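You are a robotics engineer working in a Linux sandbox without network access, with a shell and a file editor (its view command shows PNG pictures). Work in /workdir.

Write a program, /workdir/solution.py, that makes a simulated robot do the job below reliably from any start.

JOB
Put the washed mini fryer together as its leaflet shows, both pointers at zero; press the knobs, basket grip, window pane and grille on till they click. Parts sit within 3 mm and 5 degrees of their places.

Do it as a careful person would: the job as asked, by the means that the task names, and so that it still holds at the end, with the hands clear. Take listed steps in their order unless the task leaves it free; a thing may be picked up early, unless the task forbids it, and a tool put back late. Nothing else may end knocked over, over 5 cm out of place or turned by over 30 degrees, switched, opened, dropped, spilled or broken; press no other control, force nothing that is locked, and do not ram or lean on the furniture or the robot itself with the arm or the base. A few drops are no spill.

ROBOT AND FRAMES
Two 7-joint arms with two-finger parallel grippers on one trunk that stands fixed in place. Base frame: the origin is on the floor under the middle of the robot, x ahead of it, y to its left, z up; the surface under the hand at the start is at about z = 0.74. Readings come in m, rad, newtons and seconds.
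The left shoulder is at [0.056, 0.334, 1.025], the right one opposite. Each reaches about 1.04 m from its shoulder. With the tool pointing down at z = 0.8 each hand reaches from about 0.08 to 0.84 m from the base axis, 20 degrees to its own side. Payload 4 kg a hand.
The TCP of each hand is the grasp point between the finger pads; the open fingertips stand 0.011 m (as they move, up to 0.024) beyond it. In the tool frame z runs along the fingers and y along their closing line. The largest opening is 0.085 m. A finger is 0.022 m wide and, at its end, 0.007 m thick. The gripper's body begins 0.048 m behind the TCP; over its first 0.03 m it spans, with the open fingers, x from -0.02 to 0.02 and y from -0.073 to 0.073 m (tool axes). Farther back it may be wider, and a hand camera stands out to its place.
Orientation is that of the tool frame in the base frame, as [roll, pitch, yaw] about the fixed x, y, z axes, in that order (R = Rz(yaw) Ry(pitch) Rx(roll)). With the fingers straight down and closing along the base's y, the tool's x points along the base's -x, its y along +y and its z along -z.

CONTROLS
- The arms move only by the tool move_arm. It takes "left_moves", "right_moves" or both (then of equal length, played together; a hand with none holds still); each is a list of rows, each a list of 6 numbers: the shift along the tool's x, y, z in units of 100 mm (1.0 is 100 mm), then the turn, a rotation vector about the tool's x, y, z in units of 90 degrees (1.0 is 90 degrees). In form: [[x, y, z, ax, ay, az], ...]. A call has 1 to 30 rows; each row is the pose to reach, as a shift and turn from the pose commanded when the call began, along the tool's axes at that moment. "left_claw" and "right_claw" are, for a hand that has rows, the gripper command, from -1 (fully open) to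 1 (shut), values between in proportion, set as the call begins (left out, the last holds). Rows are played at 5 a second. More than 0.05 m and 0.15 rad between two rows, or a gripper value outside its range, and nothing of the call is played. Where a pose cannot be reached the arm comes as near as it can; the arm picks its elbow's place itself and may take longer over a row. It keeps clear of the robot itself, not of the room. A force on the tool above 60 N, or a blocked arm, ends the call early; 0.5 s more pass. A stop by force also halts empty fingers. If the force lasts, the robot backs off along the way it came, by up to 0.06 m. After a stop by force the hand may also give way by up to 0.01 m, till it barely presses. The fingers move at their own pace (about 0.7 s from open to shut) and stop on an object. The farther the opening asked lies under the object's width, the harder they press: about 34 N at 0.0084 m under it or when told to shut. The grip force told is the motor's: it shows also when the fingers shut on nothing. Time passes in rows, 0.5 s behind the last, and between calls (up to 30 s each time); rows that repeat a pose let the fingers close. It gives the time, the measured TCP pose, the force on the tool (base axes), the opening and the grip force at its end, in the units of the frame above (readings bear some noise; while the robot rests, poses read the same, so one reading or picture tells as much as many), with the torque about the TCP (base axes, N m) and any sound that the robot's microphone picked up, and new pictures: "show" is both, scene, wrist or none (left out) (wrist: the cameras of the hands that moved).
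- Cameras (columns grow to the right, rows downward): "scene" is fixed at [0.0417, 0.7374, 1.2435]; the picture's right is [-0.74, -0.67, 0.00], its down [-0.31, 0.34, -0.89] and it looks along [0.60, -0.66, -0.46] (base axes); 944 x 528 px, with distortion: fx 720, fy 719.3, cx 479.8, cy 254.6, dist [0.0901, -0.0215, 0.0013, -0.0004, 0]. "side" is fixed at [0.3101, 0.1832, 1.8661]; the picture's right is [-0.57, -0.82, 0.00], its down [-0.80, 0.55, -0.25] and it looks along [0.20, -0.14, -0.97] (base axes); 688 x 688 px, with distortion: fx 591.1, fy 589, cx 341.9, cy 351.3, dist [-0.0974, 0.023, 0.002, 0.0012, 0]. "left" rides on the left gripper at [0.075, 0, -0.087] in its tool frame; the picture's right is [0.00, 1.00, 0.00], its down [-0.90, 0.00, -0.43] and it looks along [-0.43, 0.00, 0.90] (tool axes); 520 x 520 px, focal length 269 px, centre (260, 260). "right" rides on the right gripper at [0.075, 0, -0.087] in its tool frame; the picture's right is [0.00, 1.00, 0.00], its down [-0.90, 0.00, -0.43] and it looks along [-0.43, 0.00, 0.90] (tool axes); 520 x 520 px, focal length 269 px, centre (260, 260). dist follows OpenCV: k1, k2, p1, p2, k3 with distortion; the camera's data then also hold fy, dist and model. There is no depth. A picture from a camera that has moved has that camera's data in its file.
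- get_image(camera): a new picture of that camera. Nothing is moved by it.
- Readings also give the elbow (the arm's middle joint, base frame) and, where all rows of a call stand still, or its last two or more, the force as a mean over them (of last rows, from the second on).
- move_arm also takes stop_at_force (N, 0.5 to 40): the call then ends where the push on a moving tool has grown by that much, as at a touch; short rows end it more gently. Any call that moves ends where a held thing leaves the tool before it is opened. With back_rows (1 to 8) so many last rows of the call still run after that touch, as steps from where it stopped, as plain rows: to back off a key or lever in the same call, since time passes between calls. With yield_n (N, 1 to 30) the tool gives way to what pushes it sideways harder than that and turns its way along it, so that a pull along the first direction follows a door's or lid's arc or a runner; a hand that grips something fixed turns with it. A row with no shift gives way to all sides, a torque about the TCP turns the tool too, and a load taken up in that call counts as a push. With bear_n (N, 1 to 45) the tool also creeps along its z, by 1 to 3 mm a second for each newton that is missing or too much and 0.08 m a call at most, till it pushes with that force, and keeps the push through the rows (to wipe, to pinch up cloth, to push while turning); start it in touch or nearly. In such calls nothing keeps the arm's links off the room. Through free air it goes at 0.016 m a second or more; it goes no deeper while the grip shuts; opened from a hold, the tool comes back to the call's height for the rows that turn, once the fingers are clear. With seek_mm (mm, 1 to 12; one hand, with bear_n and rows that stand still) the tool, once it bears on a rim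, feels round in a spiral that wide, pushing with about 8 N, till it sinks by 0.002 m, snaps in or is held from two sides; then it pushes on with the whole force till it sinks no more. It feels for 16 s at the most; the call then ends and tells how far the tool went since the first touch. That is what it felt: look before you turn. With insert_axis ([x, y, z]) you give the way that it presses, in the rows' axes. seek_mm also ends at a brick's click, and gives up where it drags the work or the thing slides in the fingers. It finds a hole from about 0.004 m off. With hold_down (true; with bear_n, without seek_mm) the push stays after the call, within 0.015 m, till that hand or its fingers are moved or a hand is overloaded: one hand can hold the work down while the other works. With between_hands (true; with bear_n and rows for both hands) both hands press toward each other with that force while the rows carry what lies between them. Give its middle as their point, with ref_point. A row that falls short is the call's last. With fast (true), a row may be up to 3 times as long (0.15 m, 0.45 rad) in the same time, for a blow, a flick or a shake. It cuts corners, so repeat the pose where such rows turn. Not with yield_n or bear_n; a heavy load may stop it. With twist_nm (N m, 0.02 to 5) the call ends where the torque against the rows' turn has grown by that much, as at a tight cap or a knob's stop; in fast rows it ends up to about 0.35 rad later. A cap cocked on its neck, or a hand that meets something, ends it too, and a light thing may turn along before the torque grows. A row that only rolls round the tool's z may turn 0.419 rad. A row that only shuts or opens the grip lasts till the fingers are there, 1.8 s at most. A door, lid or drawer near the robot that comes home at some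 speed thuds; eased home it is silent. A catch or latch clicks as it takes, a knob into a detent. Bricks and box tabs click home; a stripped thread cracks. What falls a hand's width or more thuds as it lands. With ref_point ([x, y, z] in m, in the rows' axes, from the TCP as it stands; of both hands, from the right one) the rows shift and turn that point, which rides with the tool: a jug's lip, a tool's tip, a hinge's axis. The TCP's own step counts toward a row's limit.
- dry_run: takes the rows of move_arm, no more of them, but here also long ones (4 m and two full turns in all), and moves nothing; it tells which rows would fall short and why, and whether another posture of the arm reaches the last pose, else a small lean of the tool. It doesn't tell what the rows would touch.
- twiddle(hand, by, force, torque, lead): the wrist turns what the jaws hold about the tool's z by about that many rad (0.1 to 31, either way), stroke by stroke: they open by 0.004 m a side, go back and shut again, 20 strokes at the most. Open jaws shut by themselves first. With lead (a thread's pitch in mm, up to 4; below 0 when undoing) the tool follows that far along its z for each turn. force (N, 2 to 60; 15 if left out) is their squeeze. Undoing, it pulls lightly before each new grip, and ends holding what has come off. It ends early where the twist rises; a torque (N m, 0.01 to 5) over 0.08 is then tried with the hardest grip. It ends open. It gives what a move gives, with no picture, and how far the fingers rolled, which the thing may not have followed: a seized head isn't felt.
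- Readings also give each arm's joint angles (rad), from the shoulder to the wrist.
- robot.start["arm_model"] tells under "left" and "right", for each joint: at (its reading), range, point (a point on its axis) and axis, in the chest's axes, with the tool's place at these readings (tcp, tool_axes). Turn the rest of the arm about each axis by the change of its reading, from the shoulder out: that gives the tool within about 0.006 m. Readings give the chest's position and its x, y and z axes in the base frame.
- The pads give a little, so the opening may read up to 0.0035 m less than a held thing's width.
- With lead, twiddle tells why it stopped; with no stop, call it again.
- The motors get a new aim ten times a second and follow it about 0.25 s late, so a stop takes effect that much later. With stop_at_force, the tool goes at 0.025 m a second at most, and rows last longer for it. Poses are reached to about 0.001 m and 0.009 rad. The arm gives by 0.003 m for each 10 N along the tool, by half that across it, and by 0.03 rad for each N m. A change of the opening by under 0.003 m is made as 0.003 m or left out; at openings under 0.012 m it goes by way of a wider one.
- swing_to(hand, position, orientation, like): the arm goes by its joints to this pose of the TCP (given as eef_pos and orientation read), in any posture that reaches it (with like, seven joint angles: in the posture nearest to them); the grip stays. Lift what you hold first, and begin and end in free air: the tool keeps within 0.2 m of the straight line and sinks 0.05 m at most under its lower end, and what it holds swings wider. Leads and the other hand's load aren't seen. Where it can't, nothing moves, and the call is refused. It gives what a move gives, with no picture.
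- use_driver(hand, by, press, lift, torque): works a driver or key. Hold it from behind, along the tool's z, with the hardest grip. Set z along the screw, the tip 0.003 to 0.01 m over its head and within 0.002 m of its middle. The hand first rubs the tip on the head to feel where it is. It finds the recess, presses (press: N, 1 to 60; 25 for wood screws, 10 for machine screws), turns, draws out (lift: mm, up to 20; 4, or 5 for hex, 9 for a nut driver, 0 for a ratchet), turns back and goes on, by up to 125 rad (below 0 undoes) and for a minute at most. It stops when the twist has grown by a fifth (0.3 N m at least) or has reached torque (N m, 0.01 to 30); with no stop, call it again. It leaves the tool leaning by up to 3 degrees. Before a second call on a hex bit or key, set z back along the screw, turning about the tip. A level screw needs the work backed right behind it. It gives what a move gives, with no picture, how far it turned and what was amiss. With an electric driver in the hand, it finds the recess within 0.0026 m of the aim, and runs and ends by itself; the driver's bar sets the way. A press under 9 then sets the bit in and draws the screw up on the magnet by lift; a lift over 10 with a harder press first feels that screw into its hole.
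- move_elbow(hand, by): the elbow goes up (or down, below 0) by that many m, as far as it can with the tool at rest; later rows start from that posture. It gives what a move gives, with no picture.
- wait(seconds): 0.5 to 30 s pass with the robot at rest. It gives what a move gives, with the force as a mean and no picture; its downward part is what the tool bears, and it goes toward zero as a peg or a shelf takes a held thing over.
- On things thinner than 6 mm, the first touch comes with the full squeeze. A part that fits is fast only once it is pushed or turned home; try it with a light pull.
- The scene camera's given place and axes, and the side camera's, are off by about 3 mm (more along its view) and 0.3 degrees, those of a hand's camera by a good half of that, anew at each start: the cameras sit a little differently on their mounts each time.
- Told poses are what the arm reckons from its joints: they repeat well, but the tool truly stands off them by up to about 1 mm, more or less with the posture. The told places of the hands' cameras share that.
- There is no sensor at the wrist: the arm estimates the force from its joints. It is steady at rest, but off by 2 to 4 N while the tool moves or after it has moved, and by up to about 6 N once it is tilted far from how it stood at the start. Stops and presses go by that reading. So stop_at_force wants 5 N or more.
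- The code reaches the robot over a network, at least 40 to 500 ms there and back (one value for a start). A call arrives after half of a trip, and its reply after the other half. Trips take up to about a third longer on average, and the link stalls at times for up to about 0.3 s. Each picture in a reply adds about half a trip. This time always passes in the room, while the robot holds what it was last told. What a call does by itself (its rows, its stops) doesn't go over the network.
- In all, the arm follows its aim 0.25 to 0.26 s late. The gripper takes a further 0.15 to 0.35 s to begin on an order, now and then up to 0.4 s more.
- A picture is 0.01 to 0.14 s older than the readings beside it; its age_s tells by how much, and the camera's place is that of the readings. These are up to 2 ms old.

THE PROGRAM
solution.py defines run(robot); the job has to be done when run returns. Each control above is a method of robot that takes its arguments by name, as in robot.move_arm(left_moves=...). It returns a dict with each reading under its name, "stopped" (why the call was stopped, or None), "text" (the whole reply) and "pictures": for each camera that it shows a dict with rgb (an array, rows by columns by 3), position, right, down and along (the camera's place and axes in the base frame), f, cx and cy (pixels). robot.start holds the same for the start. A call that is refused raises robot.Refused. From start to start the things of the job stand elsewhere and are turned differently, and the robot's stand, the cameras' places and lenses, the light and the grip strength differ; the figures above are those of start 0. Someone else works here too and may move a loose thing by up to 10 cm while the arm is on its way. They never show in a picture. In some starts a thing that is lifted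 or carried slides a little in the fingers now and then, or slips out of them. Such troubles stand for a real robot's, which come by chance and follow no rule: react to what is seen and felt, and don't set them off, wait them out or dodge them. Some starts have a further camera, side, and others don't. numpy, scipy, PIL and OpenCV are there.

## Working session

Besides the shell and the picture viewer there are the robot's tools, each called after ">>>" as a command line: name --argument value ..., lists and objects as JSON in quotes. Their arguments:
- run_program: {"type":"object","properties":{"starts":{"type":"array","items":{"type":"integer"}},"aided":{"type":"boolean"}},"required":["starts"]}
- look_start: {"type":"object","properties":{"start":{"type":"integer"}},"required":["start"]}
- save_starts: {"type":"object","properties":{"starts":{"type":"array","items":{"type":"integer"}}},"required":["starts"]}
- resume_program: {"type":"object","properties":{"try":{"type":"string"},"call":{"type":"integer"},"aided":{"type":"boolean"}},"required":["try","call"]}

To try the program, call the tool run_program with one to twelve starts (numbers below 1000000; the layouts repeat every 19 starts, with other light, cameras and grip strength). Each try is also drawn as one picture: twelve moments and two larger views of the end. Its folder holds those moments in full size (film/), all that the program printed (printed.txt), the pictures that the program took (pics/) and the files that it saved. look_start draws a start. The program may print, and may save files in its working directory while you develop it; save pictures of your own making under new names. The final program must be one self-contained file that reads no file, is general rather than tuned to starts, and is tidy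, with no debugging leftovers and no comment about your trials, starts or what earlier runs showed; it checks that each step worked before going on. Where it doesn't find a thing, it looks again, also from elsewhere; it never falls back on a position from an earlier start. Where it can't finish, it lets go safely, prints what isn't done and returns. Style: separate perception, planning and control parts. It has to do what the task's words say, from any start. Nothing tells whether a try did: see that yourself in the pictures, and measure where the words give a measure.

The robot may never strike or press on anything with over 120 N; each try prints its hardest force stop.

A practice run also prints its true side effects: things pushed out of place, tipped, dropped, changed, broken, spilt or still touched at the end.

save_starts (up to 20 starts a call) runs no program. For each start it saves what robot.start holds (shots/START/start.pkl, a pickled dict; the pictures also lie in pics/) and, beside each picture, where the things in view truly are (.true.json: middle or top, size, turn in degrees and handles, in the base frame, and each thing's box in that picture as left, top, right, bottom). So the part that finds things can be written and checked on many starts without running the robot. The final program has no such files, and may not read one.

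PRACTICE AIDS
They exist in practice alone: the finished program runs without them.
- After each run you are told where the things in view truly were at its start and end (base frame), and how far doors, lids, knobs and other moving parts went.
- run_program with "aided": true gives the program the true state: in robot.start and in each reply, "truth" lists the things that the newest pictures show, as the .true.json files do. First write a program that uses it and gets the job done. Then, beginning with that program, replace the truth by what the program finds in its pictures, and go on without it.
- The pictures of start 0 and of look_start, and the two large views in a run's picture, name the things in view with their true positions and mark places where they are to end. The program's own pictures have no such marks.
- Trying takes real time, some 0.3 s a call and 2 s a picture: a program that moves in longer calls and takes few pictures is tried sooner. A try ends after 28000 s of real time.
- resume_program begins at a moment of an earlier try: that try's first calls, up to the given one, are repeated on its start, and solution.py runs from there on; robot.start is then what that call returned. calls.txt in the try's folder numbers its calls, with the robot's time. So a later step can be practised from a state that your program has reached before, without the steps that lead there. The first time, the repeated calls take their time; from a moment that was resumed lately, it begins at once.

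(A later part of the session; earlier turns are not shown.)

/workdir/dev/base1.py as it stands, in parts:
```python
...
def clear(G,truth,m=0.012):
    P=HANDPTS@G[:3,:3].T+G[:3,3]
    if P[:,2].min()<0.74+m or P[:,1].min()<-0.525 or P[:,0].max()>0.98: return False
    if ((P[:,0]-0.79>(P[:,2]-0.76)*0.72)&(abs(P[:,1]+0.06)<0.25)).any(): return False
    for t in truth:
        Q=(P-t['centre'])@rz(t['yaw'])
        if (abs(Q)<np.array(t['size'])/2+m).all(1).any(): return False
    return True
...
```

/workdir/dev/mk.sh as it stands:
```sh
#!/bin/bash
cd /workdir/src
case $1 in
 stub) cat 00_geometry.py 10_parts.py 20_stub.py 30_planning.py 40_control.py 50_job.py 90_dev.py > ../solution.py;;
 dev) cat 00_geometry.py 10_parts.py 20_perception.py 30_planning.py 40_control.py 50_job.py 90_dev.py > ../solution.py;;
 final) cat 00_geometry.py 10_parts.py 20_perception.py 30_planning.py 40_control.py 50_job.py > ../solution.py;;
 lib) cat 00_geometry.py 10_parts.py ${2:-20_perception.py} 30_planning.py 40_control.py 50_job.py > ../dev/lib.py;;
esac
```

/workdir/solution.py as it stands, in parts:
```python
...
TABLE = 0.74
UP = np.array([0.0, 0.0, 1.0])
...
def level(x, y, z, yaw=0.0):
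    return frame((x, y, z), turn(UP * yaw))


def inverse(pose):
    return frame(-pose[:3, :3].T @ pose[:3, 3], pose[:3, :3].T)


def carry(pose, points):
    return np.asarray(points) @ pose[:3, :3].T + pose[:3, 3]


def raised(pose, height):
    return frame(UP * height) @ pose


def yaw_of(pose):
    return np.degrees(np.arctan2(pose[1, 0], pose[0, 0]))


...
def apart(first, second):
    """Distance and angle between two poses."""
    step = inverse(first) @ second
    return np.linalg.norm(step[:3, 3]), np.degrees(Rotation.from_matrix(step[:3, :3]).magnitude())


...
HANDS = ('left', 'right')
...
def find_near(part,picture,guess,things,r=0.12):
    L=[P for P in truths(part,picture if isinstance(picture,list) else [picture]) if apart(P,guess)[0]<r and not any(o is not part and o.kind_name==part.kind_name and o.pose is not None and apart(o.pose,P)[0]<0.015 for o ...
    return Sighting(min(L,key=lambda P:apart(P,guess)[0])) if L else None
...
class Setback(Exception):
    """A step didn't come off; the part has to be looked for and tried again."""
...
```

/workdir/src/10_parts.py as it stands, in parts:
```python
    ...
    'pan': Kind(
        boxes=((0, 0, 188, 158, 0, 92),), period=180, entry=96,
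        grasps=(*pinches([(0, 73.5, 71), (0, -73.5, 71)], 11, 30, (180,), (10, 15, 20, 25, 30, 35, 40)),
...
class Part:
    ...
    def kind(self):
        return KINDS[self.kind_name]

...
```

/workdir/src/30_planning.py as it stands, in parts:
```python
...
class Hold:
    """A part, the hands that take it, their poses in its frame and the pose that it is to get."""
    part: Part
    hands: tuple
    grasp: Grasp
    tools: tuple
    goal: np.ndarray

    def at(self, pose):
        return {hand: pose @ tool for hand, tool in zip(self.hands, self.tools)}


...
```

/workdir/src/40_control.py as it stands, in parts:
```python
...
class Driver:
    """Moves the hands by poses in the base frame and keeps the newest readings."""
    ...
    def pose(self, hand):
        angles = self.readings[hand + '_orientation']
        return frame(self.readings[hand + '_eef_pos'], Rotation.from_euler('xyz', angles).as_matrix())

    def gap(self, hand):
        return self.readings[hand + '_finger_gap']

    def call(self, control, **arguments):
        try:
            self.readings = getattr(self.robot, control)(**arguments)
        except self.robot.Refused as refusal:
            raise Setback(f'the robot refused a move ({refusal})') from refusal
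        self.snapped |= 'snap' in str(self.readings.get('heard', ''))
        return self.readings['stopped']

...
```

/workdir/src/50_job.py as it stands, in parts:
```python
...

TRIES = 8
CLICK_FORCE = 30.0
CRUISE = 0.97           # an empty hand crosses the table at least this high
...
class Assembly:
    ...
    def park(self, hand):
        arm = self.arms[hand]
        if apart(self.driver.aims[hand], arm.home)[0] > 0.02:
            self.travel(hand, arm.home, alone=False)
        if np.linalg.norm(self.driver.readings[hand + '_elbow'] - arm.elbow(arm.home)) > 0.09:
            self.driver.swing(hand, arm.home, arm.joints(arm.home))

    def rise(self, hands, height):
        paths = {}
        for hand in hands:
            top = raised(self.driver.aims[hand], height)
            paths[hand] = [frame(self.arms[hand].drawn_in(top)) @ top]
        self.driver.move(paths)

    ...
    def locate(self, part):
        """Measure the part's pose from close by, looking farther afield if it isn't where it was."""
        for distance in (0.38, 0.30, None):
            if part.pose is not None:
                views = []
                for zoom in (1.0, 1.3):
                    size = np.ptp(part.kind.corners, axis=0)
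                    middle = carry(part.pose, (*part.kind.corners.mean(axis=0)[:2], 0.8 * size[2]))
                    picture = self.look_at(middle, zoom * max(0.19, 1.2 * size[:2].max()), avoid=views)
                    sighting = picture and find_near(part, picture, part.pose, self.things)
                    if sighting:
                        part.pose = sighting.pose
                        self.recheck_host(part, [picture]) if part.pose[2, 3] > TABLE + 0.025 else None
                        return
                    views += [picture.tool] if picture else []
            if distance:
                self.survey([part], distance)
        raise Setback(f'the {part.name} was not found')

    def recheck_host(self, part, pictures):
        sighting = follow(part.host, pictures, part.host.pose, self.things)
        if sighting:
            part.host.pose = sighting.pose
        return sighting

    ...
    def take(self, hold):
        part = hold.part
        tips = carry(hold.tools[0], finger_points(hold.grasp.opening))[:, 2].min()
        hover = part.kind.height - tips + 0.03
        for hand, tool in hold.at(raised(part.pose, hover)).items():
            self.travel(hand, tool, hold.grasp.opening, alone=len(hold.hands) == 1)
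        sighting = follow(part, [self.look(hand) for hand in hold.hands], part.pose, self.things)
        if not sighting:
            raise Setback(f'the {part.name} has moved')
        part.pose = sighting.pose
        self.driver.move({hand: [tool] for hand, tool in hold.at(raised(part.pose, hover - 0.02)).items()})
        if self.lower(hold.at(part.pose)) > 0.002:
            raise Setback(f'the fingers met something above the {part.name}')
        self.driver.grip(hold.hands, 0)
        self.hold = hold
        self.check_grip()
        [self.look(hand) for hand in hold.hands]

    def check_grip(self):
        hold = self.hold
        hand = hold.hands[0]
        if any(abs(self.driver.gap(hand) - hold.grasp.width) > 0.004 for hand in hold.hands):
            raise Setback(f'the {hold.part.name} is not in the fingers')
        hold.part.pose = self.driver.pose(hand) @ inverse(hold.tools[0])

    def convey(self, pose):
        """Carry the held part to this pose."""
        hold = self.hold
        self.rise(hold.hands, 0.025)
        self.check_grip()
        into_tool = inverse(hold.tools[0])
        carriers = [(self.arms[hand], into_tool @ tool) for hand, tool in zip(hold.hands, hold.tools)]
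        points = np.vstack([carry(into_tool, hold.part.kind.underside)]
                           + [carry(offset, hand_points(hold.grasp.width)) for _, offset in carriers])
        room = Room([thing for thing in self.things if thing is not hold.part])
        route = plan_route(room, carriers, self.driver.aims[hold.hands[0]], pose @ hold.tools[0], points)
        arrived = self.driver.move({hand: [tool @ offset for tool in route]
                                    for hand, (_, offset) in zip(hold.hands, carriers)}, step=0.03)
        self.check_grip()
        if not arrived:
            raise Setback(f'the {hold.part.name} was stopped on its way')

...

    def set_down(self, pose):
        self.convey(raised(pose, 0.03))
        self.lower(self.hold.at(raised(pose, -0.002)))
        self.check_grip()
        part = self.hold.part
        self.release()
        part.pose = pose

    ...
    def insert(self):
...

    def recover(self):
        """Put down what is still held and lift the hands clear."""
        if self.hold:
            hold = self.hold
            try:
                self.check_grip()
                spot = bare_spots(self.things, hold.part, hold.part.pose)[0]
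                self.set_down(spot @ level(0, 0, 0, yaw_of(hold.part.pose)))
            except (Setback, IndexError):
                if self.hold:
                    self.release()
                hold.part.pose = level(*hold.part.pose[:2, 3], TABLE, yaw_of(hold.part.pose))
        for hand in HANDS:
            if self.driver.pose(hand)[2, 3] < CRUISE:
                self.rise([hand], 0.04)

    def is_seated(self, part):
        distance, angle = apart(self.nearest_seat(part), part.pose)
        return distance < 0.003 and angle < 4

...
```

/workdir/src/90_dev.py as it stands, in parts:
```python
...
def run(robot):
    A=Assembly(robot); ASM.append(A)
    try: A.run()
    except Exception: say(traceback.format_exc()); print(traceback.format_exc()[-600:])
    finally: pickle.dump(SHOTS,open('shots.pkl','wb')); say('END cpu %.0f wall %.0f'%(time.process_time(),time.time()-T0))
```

View /workdir/runs/012_start23/film.png

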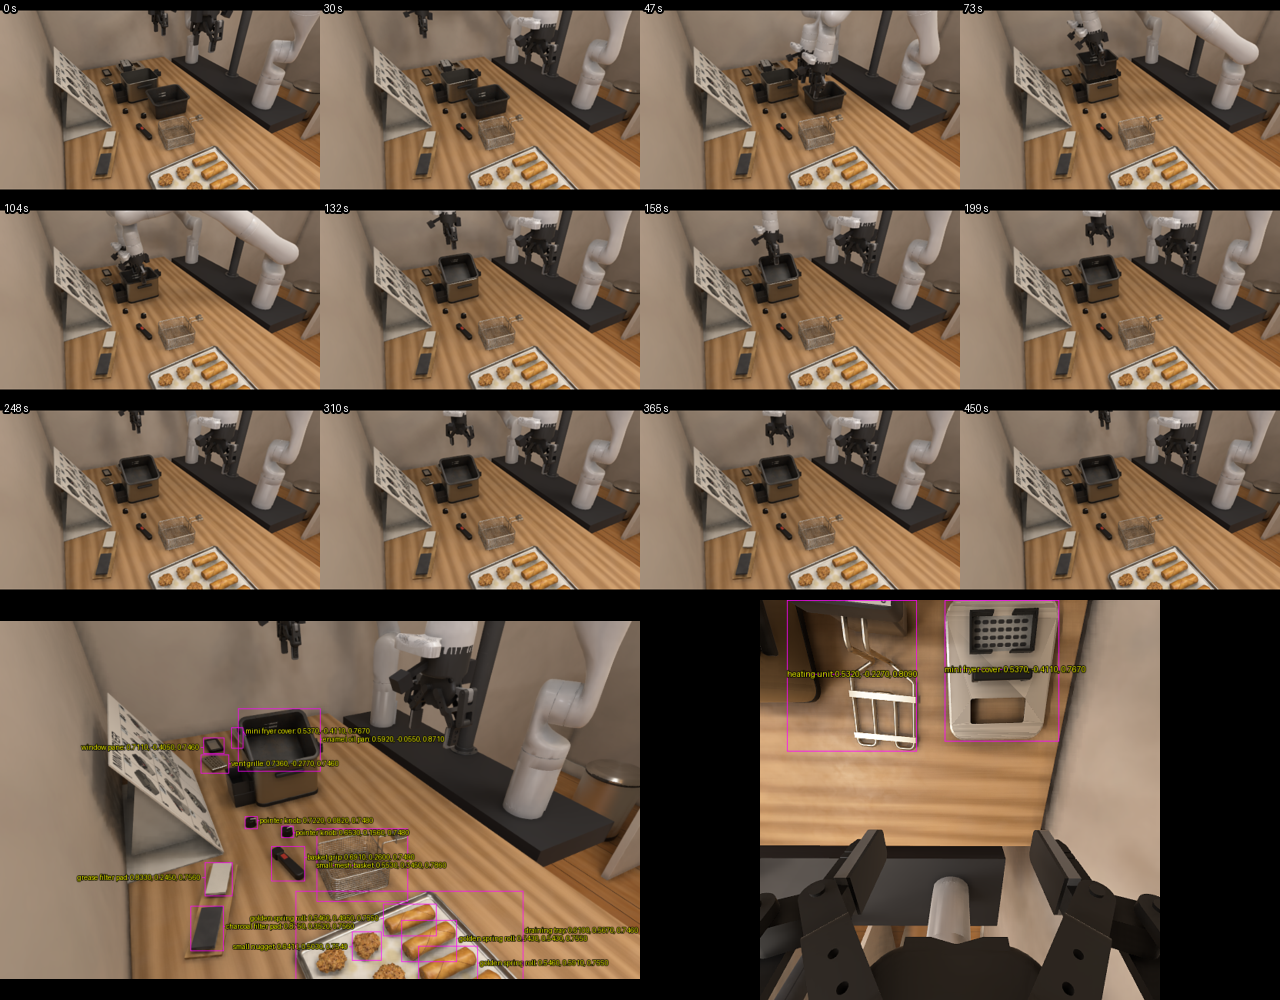

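```bash
cd /workdir/runs; cut -c1-330 012_start30/log.txt | sed -n 19,45p; echo; cut -c1-300 012_start27/log.txt | sed -n 22,108p | grep -v travel
```

```text
18 46 travel<park<travel  r [0.429, -0.3508, 1.0407] n11 F[-1.2, -0.5, -0.5] g85.3/0  
19 49 travel<look_at<locate  l [0.5093, 0.1496, 0.952] n9 F[0.1, 0.8, -0.6] g85.3/0  
20 PIC l look_at<locate<fit told-aim [ 0.  -0.4  0.8] true ([0.564, 0.15, 0.786], 10.0, 0) 
  TAKE ('left', 'right') spin -170 lean [10.  2.] w 0.011 (0.5640 0.1500 0.7400 y10.0 t0.0) -> (0.5935 -0.0500 0.7710 y0.0 t0.0)
21 51 travel<take<take  l [0.5467, 0.2226, 0.8875] n5 F[-0.5, 0.4, 0.3] g25.6/0  
22 56 travel<take<take  r [0.5715, 0.0762, 0.888] n17 F[-0.5, 0.9, 1.7] g26.0/0  
23 PIC l take<take<bring told-aim [0.3 0.4 0. ] true ([0.564, 0.15, 0.786], 10.0, 0) 
24 PIC r take<take<bring told-aim [-0.2 -0.7  0.4] true ([0.564, 0.15, 0.786], 10.0, 0) 
25 59 take<take<bring  l [0.5461, 0.2213, 0.8675] n3 F[0.3, 1.0, 1.0] g25.6/0 r [0.5718, 0.0766, 0.8677] n3 F[-1.2, 0.7, 0.1] g26.0/0  
26 62 lower<take<take {'stop_at_force': 7} l [0.5463, 0.222, 0.8431] n8 F[0.0, 0.6, 0.7] g25.6/0 r [0.572, 0.0767, 0.8436] n8 F[-1.2, 2.0, 0.3] g26.0/0  
27 63 grip<take<take  l [0.5464, 0.2215, 0.8434] n1 F[-0.4, -1.5, -0.1] g11.2/34 r [0.5721, 0.0772, 0.8436] n1 F[-1.4, 3.0, 0.3] g11.6/35  
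28 PIC l take<take<bring told-aim [-0.  -0.1  0.3] true ([0.564, 0.15, 0.786], 10.0, 0) held (0.5641 0.1492 0.7408 y10.0 t0.6)
29 PIC r take<take<bring told-aim [0.5 0.5 0.3] true ([0.564, 0.15, 0.786], 10.0, 0) held (0.5639 0.1508 0.7405 y10.0 t0.3)
30 66 rise<convey<insert  l [0.5459, 0.2212, 0.8673] n3 F[0.6, -1.3, -1.9] g11.2/35 r [0.5719, 0.0772, 0.8678] n3 F[-0.4, 2.6, -2.9] g11.6/35  
31 69 convey<insert<bring  l [0.562, 0.1439, 0.9879] n13 F[-0.4, 1.4, 1.7] g0.0/28 r [0.5779, 0.0004, 0.9926] n13 F[-0.3, 1.7, -1.3] g10.8/34 STOP  7 (left hand): the held thing left the tool; the commanded pose is now the measured one 
  SETBACK the oil pan is not in the fingers
  SETBACK the oil pan is not in the fingers
32 71 grip<release<recover  l [0.562, 0.1439, 0.988] n1 F[-0.2, 1.5, 1.5] g16.8/0 r [0.578, 0.0006, 0.9924] n1 F[-0.5, 1.0, -0.1] g17.2/0  
33 73 rise<release<recover  l [0.5622, 0.144, 1.0431] n4 F[0.0, 0.9, -1.0] g16.8/0 r [0.5782, 0.0003, 1.0476] n4 F[-2.6, 0.2, 0.4] g16.8/0  
34 77 travel<park<travel  r [0.4302, -0.3501, 1.039] n12 F[-0.8, 1.2, 1.9] g85.3/0  
35 79 travel<look_at<locate  l [0.5086, 0.1482, 0.9517] n6 F[-1.9, 0.7, -0.8] g85.3/0  
36 PIC l look_at<locate<fit told-aim [ 0.6 -0.4  0.7] true ([0.567, 0.153, 0.812], 14.0, 81) 
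37 82 travel<look_at<locate  l [0.5283, 0.1147, 1.0186] n9 F[0.1, -0.1, -0.9] g85.3/0  
38 PIC l look_at<locate<fit told-aim [ 0.2  0.4 -0. ] true ([0.567, 0.153, 0.812], 14.0, 81) 
39 86 travel<look_at<survey  l [0.4785, 0.25, 1.0315] n9 F[-0.6, -0.5, 0.5] g85.3/0  
40 PIC l look_at<survey<locate told-aim [-0.2  0.1  0.2] true ([0.567, 0.153, 0.812], 14.0, 81) 
41 89 travel<look_at<survey  l [0.6791, 0.264, 1.0218] n8 F[0.0, 1.4, 0.0] g85.3/0  

  TAKE ('left', 'right') spin 173 lean [10. -1.] w 0.011 (0.5020 0.1450 0.7400 y-7.0 t0.0) -> (0.5935 -0.0500 0.7710 y0.0 t0.0)
23 PIC l take<take<bring told-aim [-0.8  0.2  0.2] true ([0.502, 0.145, 0.786], -7.0, 0) 
24 PIC r take<take<bring told-aim [-0.5 -0.9 -0.1] true ([0.502, 0.145, 0.786], -7.0, 0) 
25 55 take<take<bring  l [0.5063, 0.2187, 0.8672] n3 F[-1.0, 0.5, -0.3] g29.9/0 r [0.4881, 0.0732, 0.8676] n3 F[2.2, 0.6, -0.9] g29.9/0  
26 58 lower<take<take {'stop_at_force': 7} l [0.5065, 0.219, 0.8364] n9 F[-0.8, 1.2, 1.1] g29.9/0 r [0.4883, 0.0737, 0.8372] n9 F[1.2, 2.5, 0.5] g29.9/0  
27 59 grip<take<take  l [0.5066, 0.2188, 0.8368] n1 F[1.7, 1.6, -0.3] g11.5/28 r [0.4884, 0.0738, 0.8374] n1 F[0.6, 2.7, -0.1] g11.5/28  
28 PIC l take<take<bring told-aim [-0.   0.1 -0.1] true ([0.502, 0.146, 0.786], -7.0, 0) held (0.5018 0.1442 0.7405 y-7.2 t0.0)
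29 PIC r take<take<bring told-aim [0.4 0.5 0.2] true ([0.502, 0.146, 0.786], -7.0, 0) held (0.5029 0.1464 0.7409 y-7.2 t0.1)
30 62 rise<convey<insert  l [0.5065, 0.218, 0.8616] n3 F[0.6, 2.2, -2.0] g11.5/28 r [0.4888, 0.0732, 0.8619] n3 F[0.8, 1.8, -1.4] g11.5/28  
31 66 convey<insert<bring  l [0.5901, 0.022, 0.9741] n14 F[-1.0, 4.1, -2.1] g11.9/28 r [0.5899, -0.1237, 0.9769] n14 F[1.3, -0.9, -3.4] g11.5/28  
32 PIC l insert<bring<fit told-aim [ 1.1 -1.4 -2.1] true ([0.594, -0.051, 0.924], 0.0, 1) held (0.5941 -0.0519 0.8773 y0.1 t0.0)
33 PIC r insert<bring<fit told-aim [ 1.3 -0.8  0.7] true ([0.594, -0.051, 0.924], 0.0, 1) held (0.5950 -0.0511 0.8795 y-0.1 t0.0)
34 68 insert<bring<fit  l [0.5886, 0.0241, 0.967] n3 F[-2.0, 3.8, -1.2] g11.9/27 r [0.5888, -0.1216, 0.9693] n3 F[2.9, -0.6, -0.9] g11.5/28  
35 74 lower<insert<bring {'stop_at_force': 7} l [0.5893, 0.0245, 0.868] n27 F[-4.9, -0.5, 2.9] g11.5/28 r [0.5891, -0.1215, 0.8683] n27 F[3.2, 0.8, 2.1] g11.5/27  
36 77 grip<release<insert  l [0.5896, 0.0246, 0.868] n1 F[0.9, 1.0, -0.7] g18.7/0 r [0.5891, -0.1216, 0.8683] n1 F[0.3, 1.3, 0.2] g18.7/0  
37 79 rise<release<insert  l [0.589, 0.0252, 0.9205] n4 F[0.1, -0.7, -2.4] g18.7/0 r [0.5881, -0.1217, 0.9214] n4 F[0.4, 1.7, -1.1] g18.7/0  
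40 PIC r look_at<locate<fit told-aim [-1.   1.8  0.5] true ([0.593, -0.049, 0.817], 0.0, 0) 
===== heating unit cpu 1 wall 125
42 PIC r look_at<locate<fit told-aim [ 0.2  0.5 -0.3] true ([0.603, -0.225, 0.809], 0.0, 0) 
  TAKE ('right',) spin -90 lean [ 0. 28.] w 0.052000000000000005 (0.6030 -0.2250 0.7400 y0.0 t0.0) -> (0.6337 -0.0490 0.7800 y0.0 t0.0)
44 PIC r take<take<bring told-aim [-0.4 -0.7  0.3] true ([0.603, -0.225, 0.809], 0.0, 0) 
45 94 take<take<bring  r [0.6846, -0.2347, 0.9049] n3 F[-0.7, 5.0, -1.4] g75.2/0  
46 97 lower<take<take {'stop_at_force': 7} r [0.6849, -0.2344, 0.8625] n12 F[-0.3, 4.3, -1.4] g75.2/0  
47 100 grip<take<take  r [0.685, -0.2344, 0.8627] n1 F[-0.2, 4.3, -1.0] g51.8/28  
48 PIC r take<take<bring told-aim [ 0.3 -0.2  0.2] true ([0.603, -0.225, 0.809], 0.0, 0) held (0.6034 -0.2251 0.7402 y-0.1 t0.0)
49 102 rise<convey<insert  r [0.6843, -0.2348, 0.8874] n3 F[-0.3, 4.1, -6.1] g51.8/27  
50 105 convey<insert<bring  r [0.7143, -0.0574, 0.9999] n13 F[-0.8, 4.2, -3.3] g51.8/28  
51 PIC r insert<bring<fit told-aim [-1.   1.  -0.8] true ([0.633, -0.048, 0.946], 0.0, 0) held (0.6326 -0.0484 0.8772 y0.0 t0.0)
52 107 insert<bring<fit  r [0.7161, -0.0584, 0.9923] n3 F[-2.2, 4.4, -3.2] g51.8/28  
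53 113 lower<insert<bring {'stop_at_force': 7} r [0.716, -0.0587, 0.9025] n25 F[-0.3, 4.0, 0.6] g51.8/28  
54 116 grip<release<insert  r [0.7163, -0.0585, 0.9028] n1 F[-1.9, 3.2, -1.6] g61.6/0  
55 118 rise<release<insert  r [0.7158, -0.0584, 0.9543] n4 F[-0.6, 2.7, -0.5] g61.6/0  
57 PIC r look_at<locate<fit told-aim [ 0.1 -0.4 -0. ] true ([0.635, -0.05, 0.848], 0.0, 0) 
===== temperature knob cpu 2 wall 179
60 PIC l look_at<locate<fit told-aim [-0.5 -0.6 -0.1] true ([0.702, 0.158, 0.748], 30.0, 0) ([0.726, 0.104, 0.748], 15.0, 0) 
  TAKE ('left',) spin -150 lean [19. 11.] w 0.025500000000000002 (0.7020 0.1580 0.7400 y30.0 t0.0) -> (0.7180 -0.0780 0.9075 y0.0 t0.0)
62 PIC l take<take<bring told-aim [0.3 0.1 0.1] true ([0.702, 0.158, 0.748], 30.0, 0) ([0.726, 0.104, 0.748], 15.0, 0) 
63 134 take<take<bring  l [0.6938, 0.1537, 0.7913] n3 F[0.3, 0.7, -1.8] g42.5/0  
64 136 lower<take<take {'stop_at_force': 7} l [0.6939, 0.1536, 0.7682] n7 F[0.1, -0.7, 1.5] g42.5/0  
65 138 grip<take<take  l [0.6941, 0.1535, 0.7687] n1 F[0.2, -0.8, 2.7] g25.6/27  
66 PIC l take<take<bring told-aim [ 0.2 -0.3  0.3] true ([0.702, 0.158, 0.749], 30.0, 0) ([0.726, 0.104, 0.748], 15.0, 0) held (0.7023 0.1577 0.7403 y30.0 t0.0)
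67 140 rise<convey<insert  l [0.6943, 0.1529, 0.793] n3 F[-0.1, -0.9, -1.0] g25.6/28  
68 144 convey<insert<bring  l [0.7091, -0.0782, 0.958] n14 F[-0.9, 1.9, -2.8] g25.6/28  
69 PIC l insert<bring<fit told-aim [ 0.3 -0.2  0.2] true ([0.718, -0.078, 0.938], 0.0, 0) ([0.726, 0.104, 0.748], 15.0, 0) held (0.7183 -0.0782 0.9297 y-0.2 t0.5)
70 146 insert<bring<fit  l [0.7088, -0.077, 0.9497] n3 F[0.3, 1.7, -2.8] g25.6/28  
71 148 lower<insert<bring {'stop_at_force': 7} l [0.7093, -0.0777, 0.9379] n6 F[-3.0, 0.3, 2.5] g25.6/28  
72 150 bear<push_home<insert {'bear_n': 22.5} l [0.7117, -0.0777, 0.9369] n5 F[-3.7, 3.5, 20.1] g25.6/28  HEARD snap
73 152 bear<push_home<insert {'bear_n': 5} l [0.7107, -0.0778, 0.937] n5 F[-1.6, 2.6, 6.2] g25.6/28  
74 154 grip<release<insert  l [0.7106, -0.0776, 0.9369] n1 F[-1.3, 2.4, -1.1] g32.4/0  
75 155 rise<release<insert  l [0.7099, -0.0783, 0.9837] n4 F[-0.8, -0.1, -1.9] g32.4/0  
78 PIC r look_at<locate<fit told-aim [0.6 0.1 0.2] true ([0.718, -0.078, 0.917], -1.0, 0) ([0.726, 0.104, 0.748], 15.0, 0) 
===== timer knob cpu 2 wall 261
81 PIC l look_at<locate<fit told-aim [-1.7  0.3  0.1] true ([0.718, -0.078, 0.917], -1.0, 0) ([0.726, 0.104, 0.748], 15.0, 0) 
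  TAKE ('left',) spin -165 lean [15.  4.] w 0.025500000000000002 (0.7260 0.1040 0.7400 y15.0 t0.0) -> (0.7180 -0.0220 0.9075 y0.0 t0.0)
83 PIC l take<take<bring told-aim [ 0.1 -0.4  0.3] true ([0.718, -0.078, 0.917], -1.0, 0) ([0.726, 0.104, 0.748], 15.0, 0) 
84 176 take<take<bring  l [0.7196, 0.1026, 0.7911] n3 F[0.2, 1.0, -1.4] g42.5/0  
85 178 lower<take<take {'stop_at_force': 7} l [0.7199, 0.1023, 0.7678] n7 F[-0.4, 0.8, -1.4] g42.5/0  
86 180 grip<take<take  l [0.7201, 0.1022, 0.7682] n1 F[-0.4, 0.7, -1.4] g25.9/28  
87 PIC l take<take<bring told-aim [ 0.9  0.  -0.2] true ([0.718, -0.078, 0.917], -1.0, 0) ([0.726, 0.104, 0.749], 15.0, 0) held (0.7270 0.1039 0.7398 y15.0 t0.6)
88 182 rise<convey<insert  l [0.7198, 0.1026, 0.7929] n3 F[-1.7, 1.3, -0.4] g25.9/28  
89 184 convey<insert<bring  l [0.72, 0.0975, 0.9163] n12 F[-0.1, 1.3, -0.3] g0.0/23 STOP  5 (left hand): the held thing left the tool; the commanded pose is now the measured one 
  SETBACK the timer knob is not in the fingers
  SETBACK the timer knob is not in the fingers
90 186 grip<release<recover  l [0.7201, 0.0975, 0.9161] n1 F[-0.7, -0.4, -0.9] g32.0/0  
91 187 rise<release<recover  l [0.7206, 0.0978, 0.9712] n4 F[-1.9, 1.8, -1.5] g32.0/0  
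93 PIC l look_at<locate<fit told-aim [ 0.2 -0.1  0.4] true ([0.718, -0.078, 0.917], -1.0, 0) ([0.733, 0.22, 0.753], 94.0, 92) 
95 PIC l look_at<locate<fit told-aim [ 0.4 -0.9 -0.5] true ([0.718, -0.078, 0.917], -1.0, 0) ([0.733, 0.22, 0.753], 94.0, 92) 
97 PIC l look_at<survey<locate told-aim [-0.5  0.3 -0.3] true ([0.718, -0.078, 0.917], -1.0, 0) ([0.733, 0.22, 0.753], 94.0, 92) 
```

View /workdir/runs/012_start30/film.png

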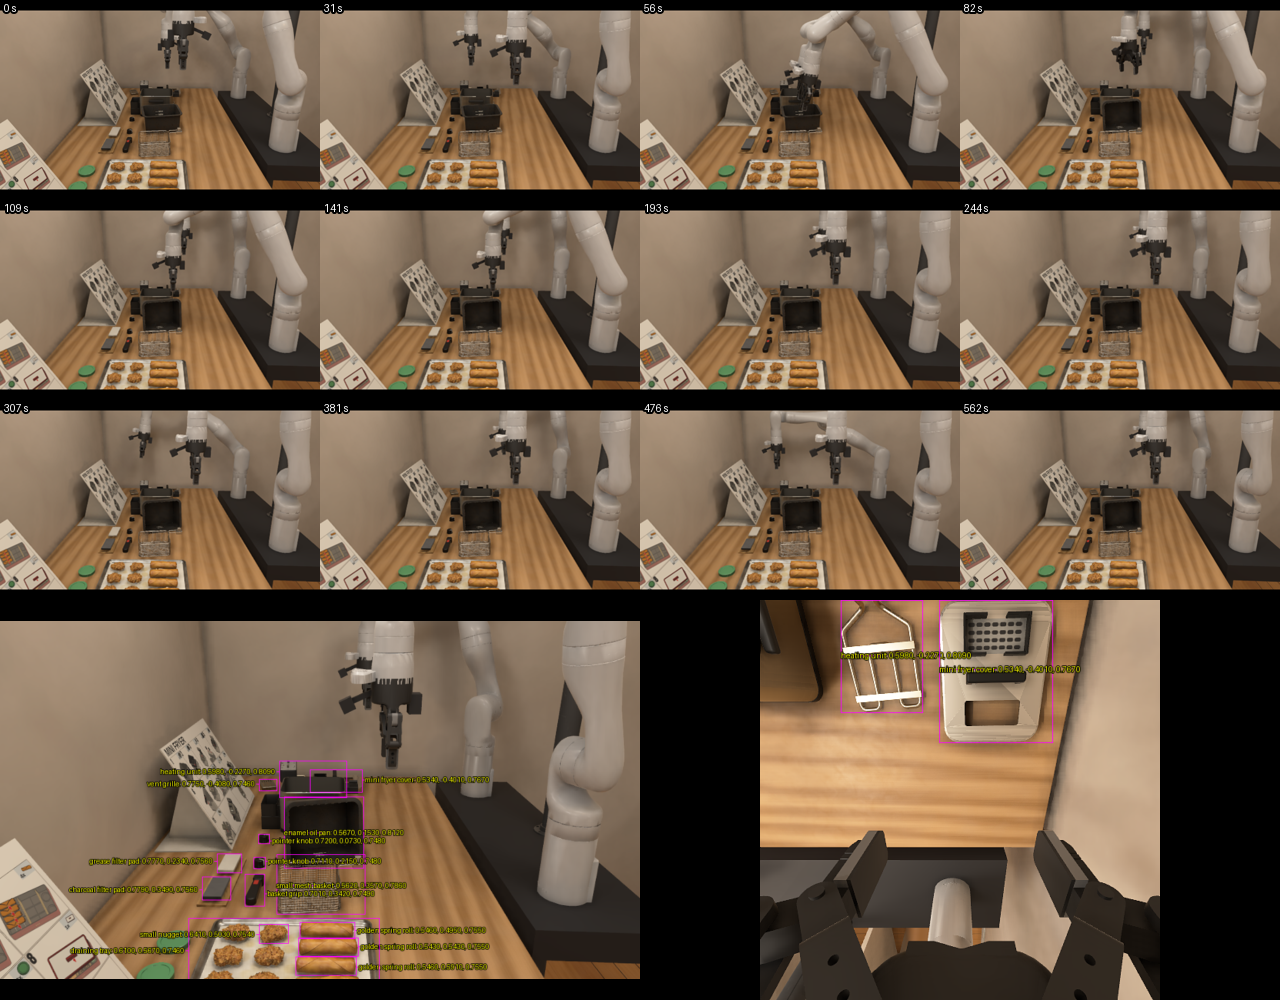

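```bash
cd /workdir; sed -n 28,36p runs/012_start30/calls.txt | cut -c1-200; cat > /tmp/x.py <<'EOF'

def run(robot):
    d=Driver(robot)
    def pic(c,tag=''):
        r=robot.get_image(camera=c)
        print(tag,c,[(t['centre'],t['yaw'],t['tilt']) for t in r['truth'] if 'oil pan' in t['name']])
    print(d.pose('left')[:3,3],d.pose('right')[:3,3],d.gap('left'),d.gap('right'))
    pic('scene');pic('left');pic('right')
    d.call('wait',seconds=2); print(d.readings['right_contact_force'],d.readings['right_ft_torque'],d.gap('right'))
    pic('scene')
EOF
cat src/00_geometry.py src/40_control.py /tmp/x.py > solution.py; for i in 005 006 007; do echo == $i; head -c 1500 runs/${i}_start0/printed.txt; done
```

```text
28 63.8 s get_image
29 64.5 s get_image
30 66.3 s move_arm
31 69.2 s move_arm
32 71.3 s move_arm
33 73.1 s move_arm
34 76.6 s move_arm
35 78.8 s move_arm
36 79.3 s get_image
== 005
swing l [0.5002 0.3001 1.0499] e [ 0.2  0.1 -0.1] t 7.8 F [-0.3, 0.0, 0.4] M [0.0, -0.05, -0.25] gap 0.0852 0.1  
swing r [ 0.4999 -0.2999  1.0497] e [-0.1  0.1 -0.3] t 15.9 F [-0.9, -0.8, 1.4] M [-0.08, -0.23, -0.08] gap 0.0852 0.1  
    enamel oil pan [([0.553, 0.147, 0.786], -85.0, 0, [0.74, 0.832])]
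go l [0.5475 0.2203 0.8908] e [ 0.9 -0.4  0. ] t 17.9 F [0.3, 0.7, -0.3] M [0.01, 0.3, -0.2] gap 0.0396 0.1  
    enamel oil pan [([0.553, 0.147, 0.786], -85.0, 0, [0.74, 0.832])]
go l [0.5466 0.221  0.871 ] e [0.  0.3 0.2] t 19.0 F [-0.7, 0.7, 1.6] M [0.09, -0.15, 0.05] gap 0.0396 0.1  
go l [0.5465 0.221  0.8709] e [-0.1  0.3  0.1] t 19.9 F [-0.8, 0.7, 1.7] M [0.12, -0.16, 0.06] gap 0.0396 0.0  
go l [0.5461 0.2209 0.83  ] e [-0.5  0.2 -0.8] t 22.1 F [1.2, -1.1, 0.8] M [0.23, 0.17, -0.05] gap 0.0396 0.0  
grip l [0.5466 0.2199 0.8321] e [0. 0. 0.] t 23.4 F [0.2, 0.9, 4.2] M [-0.77, 0.09, -0.28] gap 0.0112 33.5  
go l [0.5461 0.2209 0.8499] e [-0.5  0.2 -0.9] t 24.7 F [1.0, 0.9, -2.8] M [0.16, 0.22, -0.15] gap 0.0108 34.1  
    enamel oil pan [([0.552, 0.155, 0.795], -85.0, 9, [0.737, 0.853])]
go l [0.5464 0.2223 0.9757] e [-0.2  1.6 -0.1] t 27.0 F [1.4, -0.7, -2.8] M [0.3, 0.35, -0.29] gap 0.0108 34.1  
wait l [0.5464 0.2221 0.9754] e [ -6.6  75.1 235.4] t 28.7 F [1.5, -0.8, -2.7] M [0.3, 0.35, -0.33] gap 0.0108 33.6  
    enamel oil pan [([0.551, 0.171, 0.908], -85.0, 22, [0.836, 0.981])]
go l [0.5946 0.0286 0.9777] e [1.1 5.1 1.9] t 31.8 F [-2.7, 8.5, 2.8] M [0.37, -0.08, == 006
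swing l [0.5002 0.3001 1.0499] e [ 0.2  0.1 -0.1] t 7.8 F [-0.3, 0.0, 0.4] M [0.0, -0.05, -0.25] gap 0.0852 0.1  
swing r [ 0.4994 -0.1     1.0497] e [-0.6  0.  -0.3] t 17.2 F [-0.2, -1.7, -0.2] M [0.16, 0.01, -0.04] gap 0.0852 0.1  
    enamel oil pan [([0.553, 0.147, 0.786], -85.0, 0, [0.74, 0.832])]
both l [0.5429 0.2195 0.8958] e [ 0.6 -0.3  0.4] t 19.8 F [1.4, -2.1, 1.7] M [0.28, 0.35, -0.23] gap 0.0396 0.1  
both r [0.551  0.0732 0.8935] e [ 0.   0.2 -0.8] t 19.8 F [1.0, -0.2, 0.5] M [-0.12, 0.01, -0.1] gap 0.04 0.1  
    enamel oil pan [([0.553, 0.147, 0.786], -85.0, 0, [0.74, 0.832])]
both l [0.5421 0.2199 0.8754] e [-0.2  0.1  0. ] t 20.9 F [1.7, -1.1, -0.3] M [0.32, 0.28, 0.0] gap 0.0396 0.0  
both r [0.5515 0.0727 0.8751] e [ 0.5 -0.3  0.8] t 20.9 F [1.2, -1.0, 1.9] M [-0.04, 0.14, -0.09] gap 0.04 0.0  
both l [0.5421 0.2194 0.8377] e [-0.2 -0.4  2.3] t 23.5 F [2.0, 1.8, -0.5] M [-0.11, 0.33, -0.38] gap 0.0396 0.0 stopped in row 2 (right hand): the force on the tool changed by as much as was asked; the  
both r [0.551  0.0725 0.8427] e [ 0.  -0.5  8.4] t 23.5 F [-0.5, -2.0, 2.5] M [0.27, 0.25, -0.01] gap 0.04 0.1 stopped in row 2 (right hand): the force on the tool changed by as much as was asked; the  
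both l [0.5431 0.2204 0.8352] e [ 0.8  0.6 -0.2] t 24.9 F [2.2, 1.4, 0.4] M [-0.42, 0.27, -0.07] gap 0.0116 34.2  
both r [0.5505 0.0735 0.8337] e [-0.5  0.5 -0.6] t 24.9 F [-2.3, -1.2, 0.8] M [0.55, 0.12, -0.07] gap 0.0112 34.2  
both l [0.5429 0.2202 0.9808] e [0.== 007
go r [ 0.5008 -0.1507  1.0793] e [ 0.8 -0.7 -0.7] t 78.3 F [0.0, -0.2, 0.2] M [0.0, -0.03, -0.2] gap 0.0756 0.1  
    heating unit [([0.635, -0.049, 0.848], -90.0, 0, [0.78, 0.917])]
go r [ 0.4516 -0.3483  1.0499] e [ 1.6  1.7 -0.1] t 81.0 F [0.0, -0.7, 1.5] M [-0.02, -0.05, 0.1] gap 0.0756 0.1  
grip l [0.5007 0.2998 1.0503] e [0. 0. 0.] t 82.3 F [-0.6, 0.1, 1.0] M [-0.06, -0.02, -0.28] gap 0.0452 0.1  
go l [0.69   0.1252 1.019 ] e [0.1 0.2 0.2] t 85.0 F [0.9, -1.0, 0.8] M [0.17, 0.36, -0.13] gap 0.0452 0.0  
go l [0.689  0.125  0.8281] e [-0.9  0.  -0.7] t 86.8 F [-0.3, 0.3, 0.1] M [0.1, -0.05, -0.18] gap 0.0452 0.1  
    pointer knob [0.699, 0.125, 0.748] -97.0 0 [0.74, 0.757]
go l [0.6912 0.1255 0.7993] e [ 0.3 -0.5  0.5] t 88.6 F [2.0, 0.8, 1.4] M [-0.03, 0.39, -0.32] gap 0.0452 0.1  
go l [0.6915 0.1254 0.7687] e [ 0.6 -0.6 -0.1] t 90.5 F [-0.5, -2.2, 0.9] M [0.45, 0.0, -0.18] gap 0.0452 0.1  
grip l [0.6916 0.1253 0.769 ] e [0. 0. 0.] t 92.3 F [-0.5, -2.1, 0.9] M [0.45, 0.0, -0.18] gap 0.0256 33.7  
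go l [0.6906 0.1265 0.9878] e [-0.3  0.5 -1. ] t 94.0 F [0.3, -0.5, 0.0] M [0.28, 0.22, -0.02] gap 0.0256 33.5  
go l [ 0.7077 -0.0777  0.9692] e [-0.2 -0.7  1.4] t 95.8 F [0.3, -0.6, 0.3] M [0.18, 0.09, -0.36] gap 0.0256 33.5  
go l [ 0.7087 -0.0765  0.9529] e [0.8 0.5 0.1] t 96.8 F [0.3, 1.1, -0.6] M [0.0, 0.03, -0.22] gap 0.0256 33.2  
    pointer knob [0.716, -0.077, 0.932] -90.0 1 [0.923, 0.941]
go l [ 0.709  -0.0772  0.944 ] e [ 1.1 -0.2  9.2] t 98.9 F [1.1, -1.3, 0.
```

>>> resume_program --try "012_start30" --call 31 --aided true

```text
start 30: the program ran to its end; ended at 76 s after 5 calls; force stops 0; side effects: mini pan is still touched; picture: runs/013_start30/film.png
truly, at the start (base frame, m): enamel oil pan middle [0.564, 0.15, 0.786], turned -80.0 degrees; heating unit middle [0.598, -0.227, 0.809], turned -86.0 degrees; small mesh basket middle [0.562, 0.357, 0.786], turned -84.0 degrees; mini fryer cover middle [0.534, -0.401, 0.767], turned -89.0 degrees; grease filter pad middle [0.777, 0.234, 0.756], turned -91.0 degrees; charcoal filter pad middle [0.779, 0.349, 0.756], turned -91.0 degrees; pointer knob middle [0.711, 0.215, 0.748], turned -116.0 degrees; pointer knob middle [0.72, 0.073, 0.748], turned -78.0 degrees; basket grip middle [0.701, 0.342, 0.749], turned 177.0 degrees; window pane middle [0.683, -0.384, 0.746], turned -80.0 degrees; vent grille middle [0.775, -0.408, 0.746], turned -74.0 degrees; mini fryer housing middle [0.603, -0.05, 0.803], turned -90.0 degrees; golden spring roll middle [0.546, 0.495, 0.755], turned -3.0 degrees; golden spring roll middle [0.543, 0.543, 0.755], turned 2.0 degrees; mini fryer leaflet middle [0.892, -0.068, 0.873], turned -89.0 degrees; small nugget middle [0.641, 0.503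, 0.754], turned 4.0 degrees
truly, at the end (base frame, m): enamel oil pan middle [0.577, 0.043, 0.906], turned -83.0 degrees; heating unit middle [0.598, -0.227, 0.809], turned -86.0 degrees; small mesh basket middle [0.562, 0.357, 0.786], turned -84.0 degrees; mini fryer cover middle [0.534, -0.401, 0.767], turned -89.0 degrees; grease filter pad middle [0.777, 0.234, 0.756], turned -91.0 degrees; charcoal filter pad middle [0.779, 0.349, 0.756], turned -91.0 degrees; pointer knob middle [0.711, 0.215, 0.748], turned -116.0 degrees; pointer knob middle [0.72, 0.073, 0.748], turned -78.0 degrees; basket grip middle [0.701, 0.342, 0.749], turned 177.0 degrees; window pane middle [0.683, -0.384, 0.746], turned -80.0 degrees; vent grille middle [0.775, -0.408, 0.746], turned -74.0 degrees; mini fryer housing middle [0.603, -0.05, 0.803], turned -90.0 degrees; mini fryer leaflet middle [0.892, -0.068, 0.873], turned -89.0 degrees; drying board middle [0.778, 0.291, 0.746], turned -91.0 degrees; golden spring roll middle [0.546, 0.495, 0.755], turned -3.0 degrees; small nugget middle [0.641, 0.503, 0.754], turned 4.0 degrees
[0.562  0.1441 0.9881] [5.778e-01 2.000e-04 9.924e-01] 0.0 0.0108
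 scene [([0.577, 0.043, 0.906], -83.0, 29)]
 left [([0.577, 0.043, 0.906], -83.0, 29)]
 right [([0.577, 0.043, 0.906], -83.0, 29)]
[-0.5, 1.5, -1.7] [-0.08, 0.06, -0.03] 0.0108
 scene [([0.577, 0.043, 0.906], -83.0, 29)]
```

```bash
cd /workdir; ls runs/013_start30/pics; python -c "
import sys; sys.path.insert(0,'dev')
import cv2,glob,numpy as np
f=sorted(glob.glob('runs/013_start30/pics/*.png'))
print(f)
ims=[cv2.imread(x) for x in f if 'scene' in x][-1:]+[cv2.imread(x) for x in f if 'left' in x][-1:]+[cv2.imread(x) for x in f if 'right' in x][-1:]
ims=[cv2.resize(i,(int(i.shape[1]*520/i.shape[0]),520)) for i in ims]
cv2.imwrite('v/m.png',np.hstack(ims))"
```

```text
043_scene.json
043_scene.png
044_left.json
044_left.png
045_right.json
045_right.png
047_scene.json
047_scene.png
['runs/013_start30/pics/043_scene.png', 'runs/013_start30/pics/044_left.png', 'runs/013_start30/pics/045_right.png', 'runs/013_start30/pics/047_scene.png']
```

View /workdir/v/m.png

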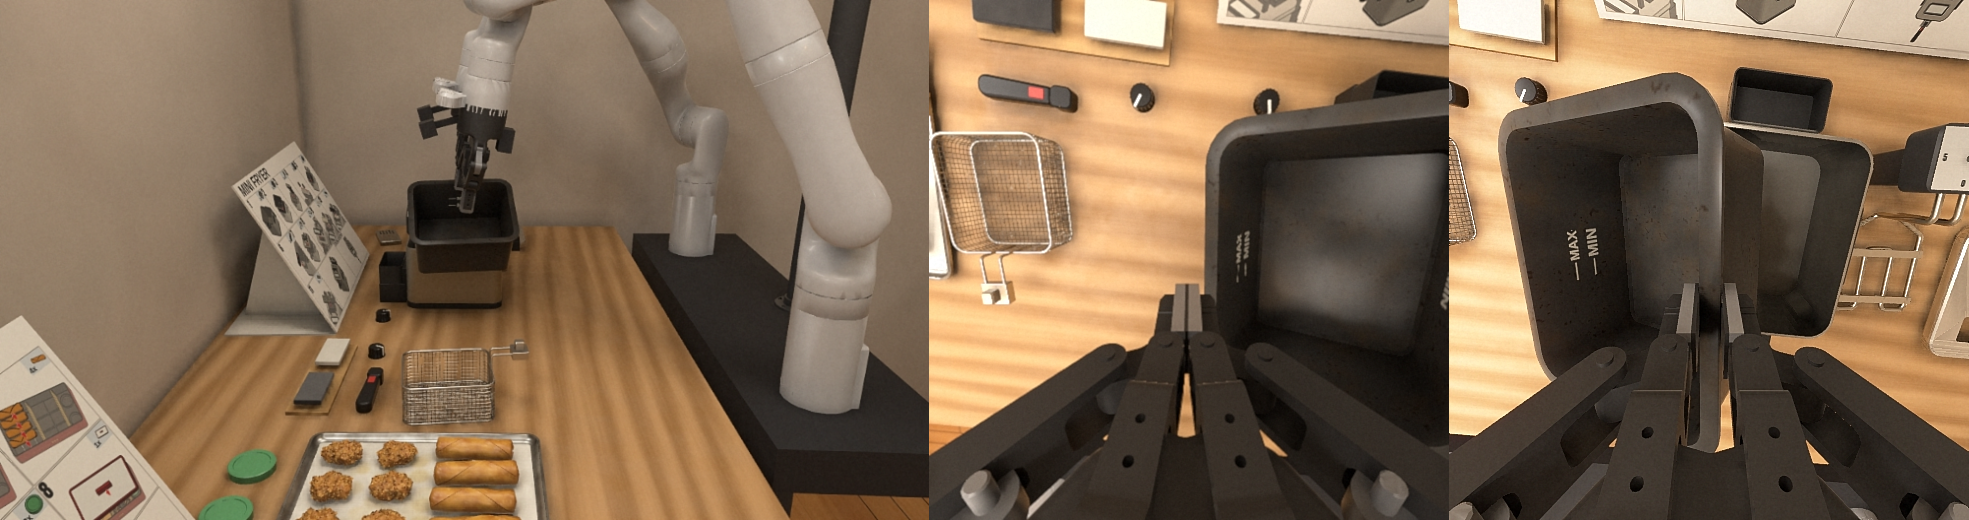

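```bash
cd /workdir; cp -r src src_v1; python - <<'EOF'
import re
p='src/50_job.py'; s=open(p).read()
old=s[s.index("    def recover(self):"):s.index("    def is_seated")]
new='''    def put_back(self):
        """Lay what is still in the fingers back where it was taken from."""
        hold = self.hold
        kept = [(hand, tool) for hand, tool in zip(hold.hands, hold.tools) if self.driver.gap(hand) > 0.004]
        lost = [hand for hand in hold.hands if hand not in dict(kept)]
        if not kept:
            self.hold = None
            hold.part.pose = level(*hold.part.pose[:2, 3], TABLE, yaw_of(hold.part.pose))
            return
        hold.hands, hold.tools = zip(*kept)
        for hand in lost:
            self.rise([hand], 0.03)
            self.park(hand)
        self.set_down(hold.origin, 0.085 if lost else 0.0)

    def recover(self):
        """Put down what is still held and lift the hands clear."""
        if self.hold:
            self.put_back()
        for hand in HANDS:
            if self.driver.pose(hand)[2, 3] < CRUISE:
                self.rise([hand], 0.04)

'''
s=s.replace(old,new)
s=s.replace("    def set_down(self, pose):\n        self.convey(raised(pose, 0.03))","    def set_down(self, pose, sag=0.0):\n        self.convey(raised(pose, 0.03 + sag), sag)")
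s=s.replace("def convey(self, pose):","def convey(self, pose, sag=0.0):").replace("carry(into_tool, hold.part.kind.underside)]","carry(into_tool, hold.part.kind.underside - UP * sag)]")
s=s.replace("        self.hold = hold\n        self.check_grip()","        self.hold, hold.origin = hold, part.pose\n        self.check_grip()")
s=s.replace("""            self.check_grip()
            self.recheck_host(part, pictures)
""","""            self.check_grip()
            self.regauge(pictures)
            self.recheck_host(part, pictures)
""")
s=s.replace("    def convey(","""    def regauge(self, pictures):
        hold = self.hold
        sighting = find_near(hold.part, pictures, hold.part.pose, self.things, 0.03)
        if sighting and (apart(sighting.pose, hold.part.pose)[0] > 0.002 or apart(sighting.pose, hold.part.pose)[1] > 2):
            print('slid', hold.part.name, np.round((sighting.pose-hold.part.pose)[:3,3]*1e3), round(yaw_of(sighting.pose)-yaw_of(hold.part.pose)))
            hold.tools = tuple(inverse(sighting.pose) @ picture.tool for picture in pictures)
            self.check_grip()

    def convey(""")
s=s.replace("for distance in (0.38, 0.30, None):","for distance in (0.38, None):")
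s=s.replace("        raise Setback(f'the {part.name} was not found')","        raise RuntimeError(f'the {part.name} was not found')")
s=s.replace("TRIES = 8","TRIES = 6")
open(p,'w').write(s)
p='src/30_planning.py'; s=open(p).read()
s=s.replace("    goal: np.ndarray\n\n    def at","    goal: np.ndarray\n    origin: np.ndarray = None\n\n    def at")
open(p,'w').write(s)
p='src/10_parts.py'; s=open(p).read()
s=s.replace("period=180, entry=96,","period=180, entry=96, slack=6,")
open(p,'w').write(s)
p='src/90_dev.py'; s=open(p).read()
s=s.replace("print(traceback.format_exc()[-600:])","print(traceback.format_exc()[-150:])")
open(p,'w').write(s)
EOF
dev/mk.sh stub; python -c "import ast;ast.parse(open('solution.py').read())"; cat dev/sum.sh
```

```text
#!/bin/bash
# one short report for each of the last N runs
for d in $(ls -d /workdir/runs/* | tail -${1:-1}); do echo "## $(basename $d) $(tail -1 $d/log.txt) calls $(wc -l < $d/calls.txt) | $(tail -1 $d/printed.txt | cut -c1-80)"
awk '/^=====/{p=$2" "$3} /SETBACK|Traceback|Error|NOTE/{print "   ",n,p,$0} /^[0-9]/{n=$1} /STOP/ && !/touch/{print "   ",p,$1,$3,substr($0,index($0,"STOP"),110)} /HEARD/ && !/snap/{print "   ",p,$1,$3,substr($0,index($0,"HEARD"))} /seek_mm/{print "   ",p,$1,"seek"} /<press<fit/ && /lower/{print "   ",p,$1,"fingertip press"}' $d/log.txt | cut -c1-200 | head -${2:-12}; done
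```

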